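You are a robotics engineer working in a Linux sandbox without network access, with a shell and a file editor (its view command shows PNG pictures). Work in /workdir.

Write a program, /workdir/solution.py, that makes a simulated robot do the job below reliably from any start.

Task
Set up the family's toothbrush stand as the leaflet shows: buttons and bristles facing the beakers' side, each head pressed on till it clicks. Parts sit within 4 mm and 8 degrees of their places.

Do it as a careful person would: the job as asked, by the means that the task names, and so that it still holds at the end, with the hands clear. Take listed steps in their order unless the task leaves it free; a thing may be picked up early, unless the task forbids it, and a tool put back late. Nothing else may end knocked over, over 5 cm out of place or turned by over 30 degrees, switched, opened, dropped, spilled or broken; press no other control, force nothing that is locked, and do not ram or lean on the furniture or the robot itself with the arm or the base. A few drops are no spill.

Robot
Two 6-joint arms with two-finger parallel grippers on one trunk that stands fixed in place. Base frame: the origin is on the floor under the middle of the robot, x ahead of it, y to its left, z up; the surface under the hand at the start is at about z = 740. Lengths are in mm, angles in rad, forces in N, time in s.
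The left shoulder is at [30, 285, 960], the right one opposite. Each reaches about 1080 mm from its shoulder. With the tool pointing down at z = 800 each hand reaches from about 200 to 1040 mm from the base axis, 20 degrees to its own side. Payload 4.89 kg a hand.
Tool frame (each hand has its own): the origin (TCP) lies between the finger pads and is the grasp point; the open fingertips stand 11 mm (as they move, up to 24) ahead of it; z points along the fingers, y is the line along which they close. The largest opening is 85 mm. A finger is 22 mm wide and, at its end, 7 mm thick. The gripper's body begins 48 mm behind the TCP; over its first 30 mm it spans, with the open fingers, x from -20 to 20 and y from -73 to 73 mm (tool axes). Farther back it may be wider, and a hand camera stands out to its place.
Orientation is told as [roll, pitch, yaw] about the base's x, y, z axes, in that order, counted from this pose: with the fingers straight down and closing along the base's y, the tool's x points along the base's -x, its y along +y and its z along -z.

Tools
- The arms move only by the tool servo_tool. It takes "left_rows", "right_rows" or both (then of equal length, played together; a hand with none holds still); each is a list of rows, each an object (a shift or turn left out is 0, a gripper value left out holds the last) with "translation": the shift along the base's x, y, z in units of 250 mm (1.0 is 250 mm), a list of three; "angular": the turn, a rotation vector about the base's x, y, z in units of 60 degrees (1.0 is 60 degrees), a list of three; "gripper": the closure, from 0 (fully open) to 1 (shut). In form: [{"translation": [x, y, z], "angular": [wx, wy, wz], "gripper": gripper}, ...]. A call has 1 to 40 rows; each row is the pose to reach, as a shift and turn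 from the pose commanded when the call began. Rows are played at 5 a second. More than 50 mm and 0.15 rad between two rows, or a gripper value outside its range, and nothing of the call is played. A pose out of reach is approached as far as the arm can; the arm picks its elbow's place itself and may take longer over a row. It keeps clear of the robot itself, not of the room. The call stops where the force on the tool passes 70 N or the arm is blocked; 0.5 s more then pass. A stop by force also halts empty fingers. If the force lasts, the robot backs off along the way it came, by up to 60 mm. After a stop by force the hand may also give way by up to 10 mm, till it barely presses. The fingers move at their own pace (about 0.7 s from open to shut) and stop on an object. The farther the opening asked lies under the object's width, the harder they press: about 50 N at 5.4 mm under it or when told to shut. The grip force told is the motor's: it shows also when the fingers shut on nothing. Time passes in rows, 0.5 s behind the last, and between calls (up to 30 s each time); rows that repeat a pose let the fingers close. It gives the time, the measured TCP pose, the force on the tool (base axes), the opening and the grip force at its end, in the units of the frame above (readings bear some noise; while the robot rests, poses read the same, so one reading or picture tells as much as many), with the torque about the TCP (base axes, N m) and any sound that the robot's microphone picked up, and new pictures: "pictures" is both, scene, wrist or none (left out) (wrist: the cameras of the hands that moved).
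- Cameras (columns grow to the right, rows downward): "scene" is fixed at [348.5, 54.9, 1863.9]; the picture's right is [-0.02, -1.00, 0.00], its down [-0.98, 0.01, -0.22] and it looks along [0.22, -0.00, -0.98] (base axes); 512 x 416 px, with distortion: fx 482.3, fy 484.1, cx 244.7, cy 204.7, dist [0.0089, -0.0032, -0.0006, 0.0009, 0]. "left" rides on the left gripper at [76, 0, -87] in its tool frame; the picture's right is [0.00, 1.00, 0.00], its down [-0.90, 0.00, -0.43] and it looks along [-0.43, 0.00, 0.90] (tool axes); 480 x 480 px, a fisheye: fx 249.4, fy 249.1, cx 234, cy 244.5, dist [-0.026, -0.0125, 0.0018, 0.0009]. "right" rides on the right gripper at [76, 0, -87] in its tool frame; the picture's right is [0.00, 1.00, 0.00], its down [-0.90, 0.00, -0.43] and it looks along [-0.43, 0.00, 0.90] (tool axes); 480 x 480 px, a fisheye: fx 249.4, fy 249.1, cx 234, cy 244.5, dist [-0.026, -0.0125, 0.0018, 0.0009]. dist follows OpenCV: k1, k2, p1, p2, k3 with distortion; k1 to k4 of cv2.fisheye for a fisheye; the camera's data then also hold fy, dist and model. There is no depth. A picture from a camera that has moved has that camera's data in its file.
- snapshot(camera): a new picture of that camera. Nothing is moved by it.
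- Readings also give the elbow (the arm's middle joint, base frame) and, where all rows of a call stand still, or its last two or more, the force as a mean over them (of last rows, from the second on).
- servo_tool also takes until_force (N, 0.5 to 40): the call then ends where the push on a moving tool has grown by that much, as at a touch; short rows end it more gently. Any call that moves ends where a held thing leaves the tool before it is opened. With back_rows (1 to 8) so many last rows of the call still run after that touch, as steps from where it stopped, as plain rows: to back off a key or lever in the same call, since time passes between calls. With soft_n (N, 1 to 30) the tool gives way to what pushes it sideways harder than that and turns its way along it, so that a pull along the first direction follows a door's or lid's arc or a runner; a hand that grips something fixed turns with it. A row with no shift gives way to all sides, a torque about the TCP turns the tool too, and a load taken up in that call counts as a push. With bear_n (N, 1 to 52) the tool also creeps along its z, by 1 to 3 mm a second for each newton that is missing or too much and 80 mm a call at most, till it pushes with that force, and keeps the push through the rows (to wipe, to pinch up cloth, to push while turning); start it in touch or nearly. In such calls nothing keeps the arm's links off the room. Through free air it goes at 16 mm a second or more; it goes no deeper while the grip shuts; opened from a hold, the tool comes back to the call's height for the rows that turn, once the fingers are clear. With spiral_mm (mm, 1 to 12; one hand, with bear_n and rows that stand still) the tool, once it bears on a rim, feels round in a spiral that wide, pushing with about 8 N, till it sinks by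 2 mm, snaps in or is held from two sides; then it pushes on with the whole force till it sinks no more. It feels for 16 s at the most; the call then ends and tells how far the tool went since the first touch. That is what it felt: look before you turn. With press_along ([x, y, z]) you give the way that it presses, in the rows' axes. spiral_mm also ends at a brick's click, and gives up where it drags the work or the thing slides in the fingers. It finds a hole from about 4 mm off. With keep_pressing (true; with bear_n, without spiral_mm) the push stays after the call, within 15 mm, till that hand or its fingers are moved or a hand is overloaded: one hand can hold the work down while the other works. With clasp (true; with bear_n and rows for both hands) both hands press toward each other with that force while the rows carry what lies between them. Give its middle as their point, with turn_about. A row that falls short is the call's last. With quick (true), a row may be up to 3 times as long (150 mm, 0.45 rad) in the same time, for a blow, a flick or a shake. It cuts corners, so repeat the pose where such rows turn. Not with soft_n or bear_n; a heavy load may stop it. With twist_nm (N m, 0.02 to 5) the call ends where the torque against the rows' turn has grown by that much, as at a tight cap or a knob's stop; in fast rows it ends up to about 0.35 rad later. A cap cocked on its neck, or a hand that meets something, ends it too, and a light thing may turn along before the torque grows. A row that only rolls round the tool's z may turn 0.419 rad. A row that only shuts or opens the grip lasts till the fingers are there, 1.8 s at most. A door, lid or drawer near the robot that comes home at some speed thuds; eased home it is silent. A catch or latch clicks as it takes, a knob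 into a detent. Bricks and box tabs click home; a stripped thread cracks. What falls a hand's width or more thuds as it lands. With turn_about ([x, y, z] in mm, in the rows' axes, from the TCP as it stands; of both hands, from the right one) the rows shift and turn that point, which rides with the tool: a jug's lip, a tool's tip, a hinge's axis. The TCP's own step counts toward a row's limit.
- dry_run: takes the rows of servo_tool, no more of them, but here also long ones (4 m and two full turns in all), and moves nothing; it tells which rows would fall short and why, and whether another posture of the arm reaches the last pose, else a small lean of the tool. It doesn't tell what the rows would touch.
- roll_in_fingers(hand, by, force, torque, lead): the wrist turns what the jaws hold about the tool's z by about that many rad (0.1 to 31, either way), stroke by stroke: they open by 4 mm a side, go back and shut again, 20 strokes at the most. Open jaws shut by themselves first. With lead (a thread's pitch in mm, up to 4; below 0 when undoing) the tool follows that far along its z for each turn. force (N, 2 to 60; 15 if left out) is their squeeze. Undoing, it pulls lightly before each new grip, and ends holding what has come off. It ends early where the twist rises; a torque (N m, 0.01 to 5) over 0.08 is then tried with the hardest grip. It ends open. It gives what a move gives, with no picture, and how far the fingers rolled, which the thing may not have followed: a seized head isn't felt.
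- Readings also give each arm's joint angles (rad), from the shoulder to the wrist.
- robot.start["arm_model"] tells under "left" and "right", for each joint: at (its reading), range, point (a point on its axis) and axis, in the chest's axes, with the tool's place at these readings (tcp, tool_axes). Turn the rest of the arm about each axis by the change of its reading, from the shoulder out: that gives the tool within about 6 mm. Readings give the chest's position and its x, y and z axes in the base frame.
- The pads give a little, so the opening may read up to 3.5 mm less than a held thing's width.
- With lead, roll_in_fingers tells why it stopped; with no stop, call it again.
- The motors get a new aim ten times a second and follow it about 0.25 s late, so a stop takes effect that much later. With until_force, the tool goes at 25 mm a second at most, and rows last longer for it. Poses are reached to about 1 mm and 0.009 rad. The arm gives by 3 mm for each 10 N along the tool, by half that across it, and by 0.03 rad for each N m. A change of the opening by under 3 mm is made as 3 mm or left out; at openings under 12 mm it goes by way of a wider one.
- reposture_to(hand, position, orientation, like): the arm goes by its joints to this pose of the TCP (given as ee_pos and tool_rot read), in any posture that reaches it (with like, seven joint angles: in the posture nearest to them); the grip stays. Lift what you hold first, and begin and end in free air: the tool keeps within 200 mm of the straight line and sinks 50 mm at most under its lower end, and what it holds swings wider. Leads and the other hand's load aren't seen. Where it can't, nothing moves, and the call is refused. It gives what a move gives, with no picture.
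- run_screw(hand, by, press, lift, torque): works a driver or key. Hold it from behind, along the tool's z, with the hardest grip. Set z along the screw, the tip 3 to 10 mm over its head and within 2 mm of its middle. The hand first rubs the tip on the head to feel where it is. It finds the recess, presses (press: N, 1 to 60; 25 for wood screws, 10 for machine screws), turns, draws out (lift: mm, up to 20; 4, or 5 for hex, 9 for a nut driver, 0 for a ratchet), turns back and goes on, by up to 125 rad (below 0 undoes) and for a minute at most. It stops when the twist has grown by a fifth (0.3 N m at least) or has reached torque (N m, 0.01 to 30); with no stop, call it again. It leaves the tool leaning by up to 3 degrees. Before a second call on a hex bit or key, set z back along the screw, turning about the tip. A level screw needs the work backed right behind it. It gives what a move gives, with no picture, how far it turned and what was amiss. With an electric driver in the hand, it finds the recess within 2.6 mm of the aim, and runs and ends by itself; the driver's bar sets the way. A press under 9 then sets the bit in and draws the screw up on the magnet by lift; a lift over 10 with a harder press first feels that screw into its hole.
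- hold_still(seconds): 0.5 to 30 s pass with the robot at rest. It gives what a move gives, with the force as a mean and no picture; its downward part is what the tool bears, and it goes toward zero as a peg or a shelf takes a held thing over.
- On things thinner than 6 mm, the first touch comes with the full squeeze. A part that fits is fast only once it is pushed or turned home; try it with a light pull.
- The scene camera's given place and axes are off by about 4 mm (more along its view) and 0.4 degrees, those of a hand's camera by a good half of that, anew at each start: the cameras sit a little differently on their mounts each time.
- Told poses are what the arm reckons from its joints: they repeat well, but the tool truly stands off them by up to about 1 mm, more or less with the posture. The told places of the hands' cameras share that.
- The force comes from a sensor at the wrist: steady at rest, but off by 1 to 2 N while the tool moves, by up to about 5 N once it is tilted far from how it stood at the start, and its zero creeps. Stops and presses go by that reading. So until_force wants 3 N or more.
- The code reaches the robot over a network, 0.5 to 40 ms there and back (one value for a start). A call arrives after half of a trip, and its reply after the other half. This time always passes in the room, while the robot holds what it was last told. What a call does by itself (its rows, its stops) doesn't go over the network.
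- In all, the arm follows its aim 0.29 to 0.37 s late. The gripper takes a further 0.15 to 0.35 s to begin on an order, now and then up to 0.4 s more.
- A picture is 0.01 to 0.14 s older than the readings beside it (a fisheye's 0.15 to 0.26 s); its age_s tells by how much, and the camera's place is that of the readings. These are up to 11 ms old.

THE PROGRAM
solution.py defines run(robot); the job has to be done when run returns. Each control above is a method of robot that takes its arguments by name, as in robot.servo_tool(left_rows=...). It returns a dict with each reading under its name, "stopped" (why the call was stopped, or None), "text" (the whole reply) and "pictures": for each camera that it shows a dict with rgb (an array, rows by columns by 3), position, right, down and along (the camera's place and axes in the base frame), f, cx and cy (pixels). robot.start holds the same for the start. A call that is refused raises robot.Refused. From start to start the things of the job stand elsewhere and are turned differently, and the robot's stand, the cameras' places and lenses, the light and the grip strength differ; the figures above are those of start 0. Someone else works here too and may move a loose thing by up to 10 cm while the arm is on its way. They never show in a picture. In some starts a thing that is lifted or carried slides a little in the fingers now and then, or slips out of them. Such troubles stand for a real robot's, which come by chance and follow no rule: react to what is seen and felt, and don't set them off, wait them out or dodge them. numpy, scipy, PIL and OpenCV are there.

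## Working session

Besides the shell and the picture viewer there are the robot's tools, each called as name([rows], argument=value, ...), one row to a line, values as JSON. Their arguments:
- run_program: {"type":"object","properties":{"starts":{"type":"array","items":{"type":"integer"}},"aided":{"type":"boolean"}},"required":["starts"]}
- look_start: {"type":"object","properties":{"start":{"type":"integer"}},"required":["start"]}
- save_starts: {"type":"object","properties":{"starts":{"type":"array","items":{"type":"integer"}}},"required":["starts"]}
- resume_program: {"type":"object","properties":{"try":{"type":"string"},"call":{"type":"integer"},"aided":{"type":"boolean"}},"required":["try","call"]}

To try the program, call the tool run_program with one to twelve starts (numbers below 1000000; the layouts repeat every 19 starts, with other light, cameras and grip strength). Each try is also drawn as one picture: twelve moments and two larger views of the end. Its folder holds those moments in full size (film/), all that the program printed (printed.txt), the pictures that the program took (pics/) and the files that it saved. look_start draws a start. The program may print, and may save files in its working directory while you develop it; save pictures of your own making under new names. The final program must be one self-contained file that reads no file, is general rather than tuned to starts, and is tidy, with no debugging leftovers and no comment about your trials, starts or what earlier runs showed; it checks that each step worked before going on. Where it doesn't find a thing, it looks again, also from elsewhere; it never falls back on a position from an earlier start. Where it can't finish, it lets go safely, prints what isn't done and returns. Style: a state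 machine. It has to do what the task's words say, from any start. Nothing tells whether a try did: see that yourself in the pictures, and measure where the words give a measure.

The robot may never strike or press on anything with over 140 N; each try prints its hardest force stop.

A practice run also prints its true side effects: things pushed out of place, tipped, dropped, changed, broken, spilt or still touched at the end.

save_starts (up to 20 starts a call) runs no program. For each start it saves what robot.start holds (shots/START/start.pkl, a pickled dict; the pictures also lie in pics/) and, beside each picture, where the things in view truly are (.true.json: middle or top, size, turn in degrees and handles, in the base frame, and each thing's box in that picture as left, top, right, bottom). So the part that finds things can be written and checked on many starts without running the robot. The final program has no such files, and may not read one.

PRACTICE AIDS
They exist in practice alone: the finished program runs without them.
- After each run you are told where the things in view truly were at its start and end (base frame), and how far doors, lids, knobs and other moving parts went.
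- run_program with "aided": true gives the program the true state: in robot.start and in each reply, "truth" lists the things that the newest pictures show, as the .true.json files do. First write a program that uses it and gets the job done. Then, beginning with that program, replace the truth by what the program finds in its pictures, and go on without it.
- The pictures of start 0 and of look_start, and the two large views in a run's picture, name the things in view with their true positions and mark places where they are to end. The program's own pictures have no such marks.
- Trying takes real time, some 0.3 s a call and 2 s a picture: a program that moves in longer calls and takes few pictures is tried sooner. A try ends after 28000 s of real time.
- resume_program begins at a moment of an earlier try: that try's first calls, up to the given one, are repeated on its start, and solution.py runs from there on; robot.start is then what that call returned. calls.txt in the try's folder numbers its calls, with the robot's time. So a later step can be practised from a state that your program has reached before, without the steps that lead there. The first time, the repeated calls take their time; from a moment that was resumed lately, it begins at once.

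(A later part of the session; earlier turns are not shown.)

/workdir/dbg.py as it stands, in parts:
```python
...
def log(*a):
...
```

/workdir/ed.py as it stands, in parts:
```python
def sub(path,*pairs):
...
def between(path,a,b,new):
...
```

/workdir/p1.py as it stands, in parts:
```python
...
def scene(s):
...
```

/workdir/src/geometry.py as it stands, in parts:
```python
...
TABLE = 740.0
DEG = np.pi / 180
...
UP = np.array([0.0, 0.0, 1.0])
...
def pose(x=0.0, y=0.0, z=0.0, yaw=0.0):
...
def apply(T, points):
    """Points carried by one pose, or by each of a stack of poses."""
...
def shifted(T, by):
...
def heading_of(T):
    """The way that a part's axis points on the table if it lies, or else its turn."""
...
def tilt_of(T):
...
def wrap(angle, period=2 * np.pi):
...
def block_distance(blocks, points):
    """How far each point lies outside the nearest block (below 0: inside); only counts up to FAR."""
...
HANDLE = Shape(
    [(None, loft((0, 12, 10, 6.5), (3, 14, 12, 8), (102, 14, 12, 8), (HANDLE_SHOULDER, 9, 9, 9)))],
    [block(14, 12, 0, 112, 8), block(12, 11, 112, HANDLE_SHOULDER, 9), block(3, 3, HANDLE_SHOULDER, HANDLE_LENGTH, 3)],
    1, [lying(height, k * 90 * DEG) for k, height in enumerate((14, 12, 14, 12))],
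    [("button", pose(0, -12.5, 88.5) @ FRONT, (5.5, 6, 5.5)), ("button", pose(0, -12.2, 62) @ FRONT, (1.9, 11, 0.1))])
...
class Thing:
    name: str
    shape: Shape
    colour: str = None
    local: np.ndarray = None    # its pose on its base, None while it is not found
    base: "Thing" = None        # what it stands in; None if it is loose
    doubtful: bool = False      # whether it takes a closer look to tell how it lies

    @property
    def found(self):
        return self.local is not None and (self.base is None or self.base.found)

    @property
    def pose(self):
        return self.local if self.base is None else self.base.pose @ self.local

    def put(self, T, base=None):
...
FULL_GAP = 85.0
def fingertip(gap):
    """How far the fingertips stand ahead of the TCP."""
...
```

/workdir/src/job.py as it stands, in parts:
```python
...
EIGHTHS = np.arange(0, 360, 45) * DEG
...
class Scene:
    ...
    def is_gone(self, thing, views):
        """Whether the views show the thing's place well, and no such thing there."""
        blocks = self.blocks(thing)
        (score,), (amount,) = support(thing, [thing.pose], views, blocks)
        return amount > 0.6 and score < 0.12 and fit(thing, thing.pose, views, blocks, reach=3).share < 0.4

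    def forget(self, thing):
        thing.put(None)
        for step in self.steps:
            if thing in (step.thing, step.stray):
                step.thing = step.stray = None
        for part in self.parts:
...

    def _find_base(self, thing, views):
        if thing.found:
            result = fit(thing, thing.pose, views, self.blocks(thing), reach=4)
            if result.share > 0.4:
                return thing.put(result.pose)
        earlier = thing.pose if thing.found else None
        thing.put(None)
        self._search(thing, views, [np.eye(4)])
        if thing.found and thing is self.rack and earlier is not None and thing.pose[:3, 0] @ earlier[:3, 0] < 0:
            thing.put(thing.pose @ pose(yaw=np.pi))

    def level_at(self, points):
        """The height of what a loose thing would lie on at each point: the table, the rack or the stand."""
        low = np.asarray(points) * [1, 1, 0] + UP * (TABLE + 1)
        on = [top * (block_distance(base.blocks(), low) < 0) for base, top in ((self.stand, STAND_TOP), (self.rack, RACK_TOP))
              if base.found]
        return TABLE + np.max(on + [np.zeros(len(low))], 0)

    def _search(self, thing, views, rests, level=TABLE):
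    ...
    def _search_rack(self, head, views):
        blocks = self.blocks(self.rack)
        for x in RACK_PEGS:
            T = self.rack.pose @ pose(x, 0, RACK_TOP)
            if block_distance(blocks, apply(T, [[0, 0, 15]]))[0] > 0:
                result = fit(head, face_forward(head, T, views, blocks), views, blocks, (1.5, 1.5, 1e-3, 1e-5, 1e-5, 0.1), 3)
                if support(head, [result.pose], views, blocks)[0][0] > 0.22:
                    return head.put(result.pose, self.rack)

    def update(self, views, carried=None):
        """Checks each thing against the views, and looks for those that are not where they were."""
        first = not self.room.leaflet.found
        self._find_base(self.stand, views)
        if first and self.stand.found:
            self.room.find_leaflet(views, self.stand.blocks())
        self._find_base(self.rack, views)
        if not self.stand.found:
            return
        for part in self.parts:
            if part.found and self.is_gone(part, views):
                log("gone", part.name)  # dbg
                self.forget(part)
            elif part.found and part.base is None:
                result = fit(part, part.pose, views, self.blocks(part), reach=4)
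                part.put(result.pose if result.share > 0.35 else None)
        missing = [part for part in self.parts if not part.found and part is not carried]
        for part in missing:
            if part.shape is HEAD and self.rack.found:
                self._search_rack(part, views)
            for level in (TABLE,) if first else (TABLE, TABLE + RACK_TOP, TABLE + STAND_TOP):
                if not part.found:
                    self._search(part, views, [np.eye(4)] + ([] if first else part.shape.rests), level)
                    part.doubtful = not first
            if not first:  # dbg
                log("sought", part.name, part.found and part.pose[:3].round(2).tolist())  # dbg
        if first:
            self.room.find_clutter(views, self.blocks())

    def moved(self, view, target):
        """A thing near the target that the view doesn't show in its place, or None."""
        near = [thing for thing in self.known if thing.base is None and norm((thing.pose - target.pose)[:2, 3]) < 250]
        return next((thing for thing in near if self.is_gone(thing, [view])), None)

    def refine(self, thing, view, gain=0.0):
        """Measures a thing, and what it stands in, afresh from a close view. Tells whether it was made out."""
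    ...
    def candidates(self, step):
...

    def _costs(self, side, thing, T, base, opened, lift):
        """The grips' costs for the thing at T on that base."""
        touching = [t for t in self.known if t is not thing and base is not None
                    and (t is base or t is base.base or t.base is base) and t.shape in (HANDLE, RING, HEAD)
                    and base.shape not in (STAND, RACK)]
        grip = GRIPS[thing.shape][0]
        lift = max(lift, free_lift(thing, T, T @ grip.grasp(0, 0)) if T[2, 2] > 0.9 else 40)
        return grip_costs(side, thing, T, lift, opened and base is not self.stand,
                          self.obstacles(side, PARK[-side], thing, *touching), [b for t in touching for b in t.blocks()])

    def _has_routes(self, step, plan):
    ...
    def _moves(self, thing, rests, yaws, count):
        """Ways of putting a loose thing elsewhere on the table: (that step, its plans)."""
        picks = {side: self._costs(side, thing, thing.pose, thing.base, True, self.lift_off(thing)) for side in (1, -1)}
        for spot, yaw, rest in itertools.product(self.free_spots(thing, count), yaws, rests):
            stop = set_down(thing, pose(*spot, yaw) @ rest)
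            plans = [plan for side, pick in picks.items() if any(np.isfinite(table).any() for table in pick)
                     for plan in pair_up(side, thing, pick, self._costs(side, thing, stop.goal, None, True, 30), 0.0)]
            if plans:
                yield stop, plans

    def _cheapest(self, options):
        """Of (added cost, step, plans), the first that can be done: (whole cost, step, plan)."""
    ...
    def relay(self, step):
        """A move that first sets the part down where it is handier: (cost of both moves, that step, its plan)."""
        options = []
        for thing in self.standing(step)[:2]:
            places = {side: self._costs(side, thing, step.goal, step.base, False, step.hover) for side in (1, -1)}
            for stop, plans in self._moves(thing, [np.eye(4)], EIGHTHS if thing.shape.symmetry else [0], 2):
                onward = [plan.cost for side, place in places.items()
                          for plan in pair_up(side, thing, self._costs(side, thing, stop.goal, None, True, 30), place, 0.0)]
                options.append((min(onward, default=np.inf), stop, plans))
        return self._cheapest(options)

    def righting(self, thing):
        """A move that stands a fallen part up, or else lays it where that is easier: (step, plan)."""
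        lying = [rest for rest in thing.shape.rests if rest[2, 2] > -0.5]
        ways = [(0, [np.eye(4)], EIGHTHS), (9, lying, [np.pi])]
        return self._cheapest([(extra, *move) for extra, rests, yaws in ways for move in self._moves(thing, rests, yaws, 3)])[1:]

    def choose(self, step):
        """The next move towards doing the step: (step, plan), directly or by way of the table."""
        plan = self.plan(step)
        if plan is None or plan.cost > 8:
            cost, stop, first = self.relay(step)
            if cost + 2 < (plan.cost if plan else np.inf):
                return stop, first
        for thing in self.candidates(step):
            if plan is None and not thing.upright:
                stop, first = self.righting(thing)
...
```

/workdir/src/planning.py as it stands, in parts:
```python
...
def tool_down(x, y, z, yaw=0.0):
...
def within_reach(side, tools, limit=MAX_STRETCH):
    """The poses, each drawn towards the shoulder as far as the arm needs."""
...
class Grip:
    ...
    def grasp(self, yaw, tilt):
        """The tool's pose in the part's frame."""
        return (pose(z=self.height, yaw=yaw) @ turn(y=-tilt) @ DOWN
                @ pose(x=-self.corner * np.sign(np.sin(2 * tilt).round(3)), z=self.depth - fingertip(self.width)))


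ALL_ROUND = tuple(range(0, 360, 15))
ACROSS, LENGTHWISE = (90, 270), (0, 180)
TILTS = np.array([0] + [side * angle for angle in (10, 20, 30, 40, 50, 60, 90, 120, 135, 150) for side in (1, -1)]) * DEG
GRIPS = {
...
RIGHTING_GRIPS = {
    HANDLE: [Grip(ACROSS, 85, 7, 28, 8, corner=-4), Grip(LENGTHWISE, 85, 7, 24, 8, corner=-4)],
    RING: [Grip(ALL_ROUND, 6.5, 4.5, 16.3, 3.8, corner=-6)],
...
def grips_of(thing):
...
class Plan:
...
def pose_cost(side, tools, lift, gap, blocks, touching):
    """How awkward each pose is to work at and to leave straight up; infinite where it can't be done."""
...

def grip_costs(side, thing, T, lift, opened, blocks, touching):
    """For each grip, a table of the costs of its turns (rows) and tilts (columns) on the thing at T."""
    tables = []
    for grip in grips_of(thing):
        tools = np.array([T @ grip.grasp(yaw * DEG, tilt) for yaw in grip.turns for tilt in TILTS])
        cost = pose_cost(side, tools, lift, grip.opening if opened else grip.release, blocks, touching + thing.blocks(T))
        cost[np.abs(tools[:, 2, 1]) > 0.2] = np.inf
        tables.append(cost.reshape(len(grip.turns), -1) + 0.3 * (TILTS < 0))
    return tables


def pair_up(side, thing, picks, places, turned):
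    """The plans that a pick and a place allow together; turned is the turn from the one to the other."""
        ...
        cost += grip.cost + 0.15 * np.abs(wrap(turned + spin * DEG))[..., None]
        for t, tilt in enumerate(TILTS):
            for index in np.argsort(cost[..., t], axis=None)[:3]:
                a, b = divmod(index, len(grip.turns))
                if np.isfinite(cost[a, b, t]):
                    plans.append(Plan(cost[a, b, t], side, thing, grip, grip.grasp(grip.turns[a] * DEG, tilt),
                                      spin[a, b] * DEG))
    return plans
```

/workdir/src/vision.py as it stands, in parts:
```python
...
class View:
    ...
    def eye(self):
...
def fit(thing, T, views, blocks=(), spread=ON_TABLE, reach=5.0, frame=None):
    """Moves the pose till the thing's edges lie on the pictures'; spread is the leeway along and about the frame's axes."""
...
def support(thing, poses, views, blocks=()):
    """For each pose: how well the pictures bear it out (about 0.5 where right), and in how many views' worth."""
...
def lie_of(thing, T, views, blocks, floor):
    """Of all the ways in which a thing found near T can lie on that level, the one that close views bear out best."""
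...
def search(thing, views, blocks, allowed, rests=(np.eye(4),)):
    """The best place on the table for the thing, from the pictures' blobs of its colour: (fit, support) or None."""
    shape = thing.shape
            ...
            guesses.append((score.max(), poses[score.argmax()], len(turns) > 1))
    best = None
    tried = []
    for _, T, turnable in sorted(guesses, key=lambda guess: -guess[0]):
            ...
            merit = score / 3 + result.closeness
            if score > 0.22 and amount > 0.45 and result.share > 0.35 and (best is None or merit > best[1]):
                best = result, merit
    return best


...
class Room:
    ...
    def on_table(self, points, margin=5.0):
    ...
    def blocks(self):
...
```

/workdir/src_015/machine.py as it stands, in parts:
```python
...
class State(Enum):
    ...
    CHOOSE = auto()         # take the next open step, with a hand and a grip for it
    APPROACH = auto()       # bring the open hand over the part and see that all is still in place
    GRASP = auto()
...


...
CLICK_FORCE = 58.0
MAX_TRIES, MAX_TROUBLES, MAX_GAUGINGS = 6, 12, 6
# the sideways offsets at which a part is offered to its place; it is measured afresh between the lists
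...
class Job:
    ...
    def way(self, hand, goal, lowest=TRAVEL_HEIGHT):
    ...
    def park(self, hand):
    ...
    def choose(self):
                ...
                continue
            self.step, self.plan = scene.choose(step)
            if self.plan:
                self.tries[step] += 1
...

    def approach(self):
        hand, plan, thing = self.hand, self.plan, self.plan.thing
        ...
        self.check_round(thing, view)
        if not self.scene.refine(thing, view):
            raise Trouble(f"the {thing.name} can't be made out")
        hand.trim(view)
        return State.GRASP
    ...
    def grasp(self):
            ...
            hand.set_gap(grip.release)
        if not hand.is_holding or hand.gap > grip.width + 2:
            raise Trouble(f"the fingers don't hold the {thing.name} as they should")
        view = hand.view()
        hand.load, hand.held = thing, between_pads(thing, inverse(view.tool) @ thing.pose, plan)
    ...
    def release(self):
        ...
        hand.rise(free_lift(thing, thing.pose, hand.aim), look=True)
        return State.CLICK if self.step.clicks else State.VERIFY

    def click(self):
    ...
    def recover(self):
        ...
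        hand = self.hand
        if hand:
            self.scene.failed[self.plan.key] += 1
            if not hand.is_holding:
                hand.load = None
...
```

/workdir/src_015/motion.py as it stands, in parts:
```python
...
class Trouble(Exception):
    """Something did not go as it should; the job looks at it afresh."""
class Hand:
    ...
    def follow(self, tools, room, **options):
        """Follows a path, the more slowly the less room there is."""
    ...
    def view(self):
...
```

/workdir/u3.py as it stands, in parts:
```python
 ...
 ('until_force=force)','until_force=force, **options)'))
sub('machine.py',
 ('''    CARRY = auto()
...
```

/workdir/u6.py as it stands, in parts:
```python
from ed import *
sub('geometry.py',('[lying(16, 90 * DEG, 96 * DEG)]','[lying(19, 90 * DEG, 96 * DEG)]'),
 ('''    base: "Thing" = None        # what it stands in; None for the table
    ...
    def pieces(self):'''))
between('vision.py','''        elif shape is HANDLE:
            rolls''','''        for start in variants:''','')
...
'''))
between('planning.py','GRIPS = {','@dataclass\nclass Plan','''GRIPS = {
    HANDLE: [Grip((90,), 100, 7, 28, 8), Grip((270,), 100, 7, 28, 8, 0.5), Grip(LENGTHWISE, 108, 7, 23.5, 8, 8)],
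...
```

```bash
cd /workdir && cat > u7.py <<'E'
from ed import *
sub('geometry.py',('''    doubtful: bool = False      # whether it takes a closer look to tell how it lies
''','''    doubtful: bool = False      # whether it takes a closer look to tell how it lies
    mistaken: list = field(default_factory=list)    # blocks of what was last wrongly taken for it
'''))
sub('planning.py',
 ('''    HANDLE: [Grip(ACROSS, 85, 7, 28, 8, corner=-4), Grip(LENGTHWISE, 85, 7, 24, 8, corner=-4)],''',
  '''    HANDLE: [Grip(turns, height, 7, width, 8, cost, -4) for turns, width in ((ACROSS, 28), (LENGTHWISE, 24))
             for height, cost in ((75, 0), (96, 0.5), (50, 3))],'''),
 ('''def grip_costs(side, thing, T, lift, opened, blocks, touching):
    """For each grip, a table of the costs of its turns (rows) and tilts (columns) on the thing at T."""
    tables = []
    for grip in grips_of(thing):
        tools = np.array([T @ grip.grasp(yaw * DEG, tilt) for yaw in grip.turns for tilt in TILTS])
        cost = pose_cost(side, tools, lift, grip.opening if opened else grip.release, blocks, touching + thing.blocks(T))
        cost[np.abs(tools[:, 2, 1]) > 0.2] = np.inf
        tables.append(cost.reshape(len(grip.turns), -1) + 0.3 * (TILTS < 0))
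    return tables
''','''def grip_costs(side, thing, T, lift, opened, blocks, touching, like=None):
    """For each grip, a table of the costs of its turns (rows) and tilts (columns) on the thing at T.

    Given other such tables, it leaves out the tilts that those rule out.
    """
    tables = []
    for k, grip in enumerate(grips_of(thing)):
        tools = T @ grip.grasps
        wanted = (np.abs(tools[..., 2, 1]) < 0.2) & (np.isfinite(like[k]).any(0) if like else True)
        cost = np.full(wanted.shape, np.inf)
        if wanted.any():
            cost[wanted] = pose_cost(side, tools[wanted], lift, grip.opening if opened else grip.release, blocks,
                                     touching + thing.blocks(T))
        tables.append(cost + 0.3 * (TILTS < 0))
    return tables
'''),
 ('''z=self.depth - fingertip(self.width)))
''','''z=self.depth - fingertip(self.width)))

    @functools.cached_property
    def grasps(self):
        return np.array([[self.grasp(yaw * DEG, tilt) for tilt in TILTS] for yaw in self.turns])
'''),
 ('''                    plans.append(Plan(cost[a, b, t], side, thing, grip, grip.grasp(grip.turns[a] * DEG, tilt),
                                      spin[a, b] * DEG))''','''                    plans.append(Plan(cost[a, b, t], side, thing, grip, grip.grasps[a, t], spin[a, b] * DEG))'''),
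 ('''        for t, tilt in enumerate(TILTS):
''','''        for t in np.flatnonzero(np.isfinite(cost).any((0, 1))):
'''))
sub('job.py',
 ('''    def _costs(self, side, thing, T, base, opened, lift):''','''    def _costs(self, side, thing, T, base, opened, lift, like=None):'''),
 ('''[b for t in touching for b in t.blocks()])
''','''[b for t in touching for b in t.blocks()], like)
'''),
 ('''            plans = [plan for side, pick in picks.items() if any(np.isfinite(table).any() for table in pick)
                     for plan in pair_up(side, thing, pick, self._costs(side, thing, stop.goal, None, True, 30), 0.0)]''',
 '''            plans = [plan for side, pick in picks.items()
                     for plan in pair_up(side, thing, pick, self._costs(side, thing, stop.goal, None, True, 30, pick), 0.0)]'''),
 ('''                onward = [plan.cost for side, place in places.items()
                          for plan in pair_up(side, thing, self._costs(side, thing, stop.goal, None, True, 30), place, 0.0)]''',
  '''                onward = [plan.cost for side, place in places.items() for plan in
                          pair_up(side, thing, self._costs(side, thing, stop.goal, None, True, 30, place), place, 0.0)]'''),
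 ('''        blocks = self.blocks(thing)

        def allowed(spots):
            return self.room.on_table(spots) & (self.level_at(spots) == level) & (block_distance(blocks, spots) > 2)

        best = search(thing, views, blocks, allowed, [pose(z=level - TABLE) @ rest for rest in rests])
        if best:
            thing.put(best[0].pose)
''','''        blocks = self.blocks(thing)

        def allowed(spots):
            free = block_distance(blocks + thing.mistaken, spots) > 2
            return free & self.room.on_table(spots) & (self.level_at(spots) == level)

        return search(thing, views, blocks, allowed, [pose(z=level - TABLE) @ rest for rest in rests])
'''),
 ('''                if support(head, [result.pose], views, blocks)[0][0] > 0.22:
''','''                taken = block_distance(blocks, apply(result.pose, [[0, 0, 15]]))[0] < 0
                if support(head, [result.pose], views, blocks)[0][0] > 0.22 and not taken:
'''),
 ('''                if not part.found:
                    self._search(part, views, [np.eye(4)] + ([] if first else part.shape.rests), level)
                    part.doubtful = not first
''','''                result = None if part.found else self._search(part, views, [np.eye(4)] + part.shape.rests * (not first), level)
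                if result:
                    part.put(result.pose)
                    part.doubtful = not first
'''))
between('job.py','    def _find_base(self','    def level_at','''    def _find_base(self, thing, views):
        earlier = thing.pose if thing.found else None
        kept = thing.found and fit(thing, earlier, views, self.blocks(thing), reach=4)
        thing.put(None)
        afresh = self._search(thing, views, [np.eye(4)])
        if kept and kept.share > 0.4 and not (afresh and afresh.closeness > kept.closeness + 0.05):
            thing.put(kept.pose)
        elif afresh:
            turned = kept and thing is self.rack and afresh.pose[:3, 0] @ earlier[:3, 0] < 0
            thing.put(afresh.pose @ pose(yaw=np.pi if turned else 0))

''')
between('job.py','    def righting(self','    def choose(self','''    def righting(self, thing):
        """A move that stands a fallen part up, or else lays it where that can be done: (step, plan)."""
        cost, *move = self._cheapest([(0, *move) for move in self._moves(thing, [np.eye(4)], EIGHTHS, 5)])
        if cost < 12:
            return move
        options = []
        slanting = np.abs(np.abs(TILTS) - 45 * DEG) < 16 * DEG
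        for stop, plans in self._moves(thing, [rest for rest in thing.shape.rests if rest[2, 2] > -0.5], EIGHTHS[2:7], 3):
            onward = [table[:, slanting].min() for side in (1, -1) for table in self._costs(side, thing, stop.goal, None, True, 30)]
            options.append((min(onward) + 8, stop, plans))
        return min((cost, *move), self._cheapest(options), key=lambda option: option[0])[1:]

''')
sub('job.py',('''    def moved(self''','''    def identify(self, thing, views):
        """Tells from close views how a loose part lies, or that it isn't there."""
        spot = apply(thing.pose, [thing.shape.middle])
        result = lie_of(thing, thing.pose, views, self.blocks(thing), self.level_at(spot)[0])
        log("  identified", thing.name, apply(result.pose, thing.shape.middle), round(tilt_of(result.pose) / DEG), round(heading_of(result.pose) / DEG), round(result.share, 2), len(views))  # dbg
        thing.mistaken = [] if result.share > 0.42 else thing.blocks()
        thing.put(None if thing.mistaken else result.pose)

    def moved(self'''))
sub('vision.py',('''    """The best place on the table for the thing, from the pictures' blobs of its colour: (fit, support) or None."""''',
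 '''    """The best fit of the thing on the table, starting from the pictures' blobs of its colour, or None."""'''),
 ('''    best = None
    tried = []''','''    best = (0.0, None)
    tried = []'''),
 ('''            if score > 0.22 and amount > 0.45 and result.share > 0.35 and (best is None or merit > best[1]):
                best = result, merit
    return best''','''            if score > 0.22 and amount > 0.45 and result.share > 0.35 and merit > best[0]:
                best = merit, result
    return best[1]'''))
sub('machine.py',
 ('''    APPROACH = auto()       #''','''    EXAMINE = auto()        # look from all sides at a part that may have fallen over
    APPROACH = auto()       #'''),
 ('MAX_TRIES, MAX_TROUBLES, MAX_GAUGINGS = 6, 12, 6','MAX_TRIES, MAX_TROUBLES, MAX_GAUGINGS = 8, 40, 6'),
 ('''            self.step, self.plan = scene.choose(step)
''','''            if any(thing.doubtful for thing in scene.candidates(step)):
                self.step = step
                return State.EXAMINE
            self.step, self.plan = scene.choose(step)
'''),
 ('''    def approach(self):''','''    def examine(self):
        thing = next(thing for thing in self.scene.candidates(self.step) if thing.doubtful)
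        thing.doubtful = False
        x, y, _ = apply(thing.pose, thing.shape.middle)
        top = apply(thing.pose, thing.shape.corners)[:, 2].max()
        hand = self.hands[1 if y > 0 else -1]
        self.park(self.hands[-hand.side])
        views = []
        for yaw in np.sort(wrap(heading_of(thing.pose) + EIGHTHS[::2])):
            for height in (45, 80, 130, 190):
                tool = tool_down(x, y, top + height, yaw) @ pose(x=25 + 0.3 * height)
                path = self.way(hand, within_reach(hand.side, tool[None])[0], 0)
                if path and path[1][-1] > 20:
                    hand.follow(*path, look=True, gap=FULL_GAP)
                    views.append(hand.view())
                    break
        if views:
            self.scene.identify(thing, views)
        return State.CHOOSE if thing.found else State.SURVEY

    def approach(self):'''),
 ('''        return State.CLICK if self.step.clicks else State.VERIFY
''','''        if self.step.base is None:
            thing.put(shifted(self.seated, UP * (TABLE - apply(self.seated, thing.shape.corners)[:, 2].min())))
            thing.doubtful = True
            return State.CHOOSE
        return State.CLICK if self.step.clicks else State.VERIFY
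'''),
 ('''        if hand:
            self.scene.failed[self.plan.key] += 1
''','''        if hand and self.plan:
            self.scene.failed[self.plan.key] += 1
'''),
 ('''        if not self.scene.refine(thing, view):
            raise Trouble(f"the {thing.name} can't be made out")''','''        if not self.scene.refine(thing, view):
            thing.doubtful = thing.base is None
            raise Trouble(f"the {thing.name} can't be made out")'''),
 ('''        if not hand.is_holding or hand.gap > grip.width + 2:
            raise Trouble''','''        if not hand.is_holding or hand.gap > grip.width + 2:
            thing.doubtful = thing.base is None
            raise Trouble'''),
)
E
python u7.py && python build.py && python f6.py 1 6
```

```text
2113 lines
handle 0 [8:787,515]L5+135(15.0)>L3+40(6.6)> [9:856,331]L3+90(0.0)>L3+60(8.9)> [16:806,443]L3+90(0.0)>R5+50(9.6)> [14:751,304]L3+120(3.6)>L3+60(9.2)> [7:685,401]L3+60(8.5)> [7:694,403]L3+60(7.9)> 1.1s
handle 1 [14:786,286]L0+60(7.9)> [18:823,552]L0+60(8.5)> [14:718,342]L0+60(7.9)> [16:779,503]L0+50(7.1)> [1:723,450]L0+50(6.6)> [2:703,391]L0+40(6.6)> 0.5s
handle 2 [9:756,386]L5+60(10.9)> [1:691,320]L5-90(5.0)>R5+50(10.6)> [18:828,532]L3+90(0.0)>L3+50(6.8)> [5:807,489]L3-60(8.5)> [6:811,409]L3+90(0.0)>L3+40(6.6)> [16:823,351]L3+40(6.6)> 1.1s
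handle 3 [12:567,339]L2+120(9.9)>L0+60(9.5)> [14:916,250]L1+50(11.5)> [14:876,293]L0+60(8.7)> [6:846,337]L0+40(6.6)> [0:708,468]L1+60(8.4)> [13:755,295]L0+90(0.0)>L0+40(6.6)> 0.9s
ring 0 [18:525,105]R0+40(6.6)> [10:579,128]L0+40(6.6)> [10:616,262]L0+50(6.7)> [8:802,-168]NONE!! [3:577,93]L0+50(6.7)> [5:504,-17]L0+40(6.6)> 2.2s
head 0 [13:768,-397]R0+40(9.7)> [11:431,-236]L0+50(6.7)> [5:539,-261]R0+40(6.6)> [2:590,-433]R0-40(7.5)> [17:613,-178]R0+40(7.6)> [4:568,-508]R0+40(6.6)> 2.9s
head 1 [7:772,-355]R0+50(10.6)> [4:444,-272]R0+30(12.2)> [15:748,-160]L0+40(6.6)> [4:429,-358]R0-50(8.0)> [15:793,-348]R0+40(6.6)> [2:521,-424]R0+40(6.6)> 1.9s
head 2 [4:475,-450]R0+50(7.3)> [15:840,-397]R0+50(7.5)> [2:563,-393]R0+40(9.0)> [1:617,-519]R0+90(0.5)>L0+50(7.3)> [10:601,-260]NONE!! [12:595,-488]R0+50(7.3)> 1.3s
head 3 [15:746,-305]R0+40(6.2)> [14:664,-426]R0+40(5.9)> [16:547,-248]R0+40(5.9)> [17:445,-303]R0+30(10.2)> [10:713,-343]R0+50(6.2)> [7:697,-502]R0+40(5.9)> 2.0s
cover 0 [1:647,350]L2+40(6.6)> [12:502,356]L2+40(6.6)> [3:553,517]L2+50(6.9)> [5:568,326]L2+40(6.6)> [15:632,-33]L2+50(7.5)> [3:616,491]L2-40(7.2)> 0.5s
cover 1 [13:723,455]L1+90(2.1)>L0+40(6.6)> [5:465,339]NONE!! [9:492,372]L0+40(6.6)> [15:632,9]L1+90(3.6)>L0+50(6.6)> [2:637,293]L0+40(6.6)> [6:634,267]R0+50(6.7)> 0.8s
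cover 2 [13:835,408]L1+135(6.5)>R0+40(6.6)> [7:820,355]L3+135(6.5)>R2+40(7.0)> [14:548,234]L1+135(6.5)>L0+40(6.6)> [18:930,152]R1-135(7.1)>R0-60(8.5)> [0:496,406]L1+135(6.6)>R0+40(6.6)> [17:482,334]L1+135(7.0)>L0+90(0.5)>L0+50(6.6)> 1.5s
hood 0 [10:644,-371]R2+50(6.6)> [18:687,-450]R2+40(6.6)> [9:454,-229]R2+40(6.6)> [13:941,-39]NONE!! [5:809,-272]R2+50(6.9)> [5:767,-248]R3-60(8.5)> 0.4s
hood 1 [18:716,-365]R0+90(0.0)>R1-60(8.5)> [7:522,-110]R1+50(9.3)> [3:622,-336]R0+40(6.6)> [1:737,-242]R1+50(7.8)> [4:489,-76]L1+120(7.1)>L1+50(6.6)> [10:645,-446]R0+40(6.6)> 0.8s
hood 2 [11:606,-267]R3+135(6.5)>R2+40(6.6)> [6:768,-336]R0+135(6.5)>R1+50(6.6)> [17:684,-125]R3+135(6.5)>L3-60(8.5)> [5:809,-273]R3+135(7.0)>R2+40(6.6)> [9:514,-261]R3+135(6.5)>R2+40(6.6)> [11:578,-303]R3+135(6.5)>R2+40(6.6)> 1.9s
beaker 0 [14:563,473]L0+40(6.2)> [8:874,583]L0+90(0.3)>L0+40(6.2)> [5:548,266]L0+40(6.2)> [0:698,384]L0+40(6.2)> [2:815,278]L0+90(0.3)>R1+50(6.4)> [10:511,604]L0+40(6.2)> 5.2s
beaker 1 [16:716,394]L0+120(8.1)>L0+40(6.2)> [8:857,533]L0+135(6.9)>L0+40(6.2)> [13:556,218]L0+135(6.9)>L0+40(6.2)> [14:577,509]L1+135(6.9)>L1+50(6.4)> [15:895,391]L0-135(7.6)>R0+40(6.2)> [13:578,142]R1+135(6.9)>R0+40(6.2)> 5.2s
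tube 0 [2:609,7]L0+50(7.4)> [10:437,-202]R0+50(7.4)> [14:790,-143]R0+50(7.4)> [17:822,291]L0+90(0.6)>R0+50(7.4)> [4:426,-252]R0+50(7.4)> [9:821,-418]R0+50(7.4)> 0.4s
```

```bash
cd /workdir && ls && wc -l src/*.py && ls runs | tail -30
```

```text
a1.py
a2.py
a3.py
a4.py
a5.py
a6.py
a7.py
base.py
build.py
cal.pkl
col.py
dbg.py
dev.py
e1.py
e2.py
ed.py
exp.py
exp2.py
f1.py
f2.py
f3.py
f4.py
f5.py
f6.py
fit1.py
fl.py
h.py
kin.py
kv.py
lf.py
lg.sh
lies.pkl
mont.py
ortho.py
p1.py
p2.py
p3.py
pics
runs
s1.py
s2.py
s3.py
sf.py
sh.py
shots
solution.py
src
src_014
src_015
start0
t1.py
t2.py
t3.py
tr.py
u1.py
u2.py
u3.py
u4.py
u5.py
u6.py
u7.py
v
w1.py
w2.py
w3.py
w4.py
w5.py
w6.py
w7.py
w8.py
w9.py
worlds.pkl
x1.py
   287 src/geometry.py
   336 src/job.py
   480 src/machine.py
   113 src/motion.py
   273 src/planning.py
   571 src/vision.py
  2060 total
011_start14
011_start15
011_start16
011_start17
011_start18
012_start0
012_start1
013_start0
014_start2
014_start3
014_start4
014_start5
014_start6
014_start7
014_start8
014_start9
015_start10
015_start11
015_start12
015_start14
015_start15
015_start16
015_start17
015_start18
016_start0
016_start1
016_start10
016_start12
016_start4
016_start7
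```

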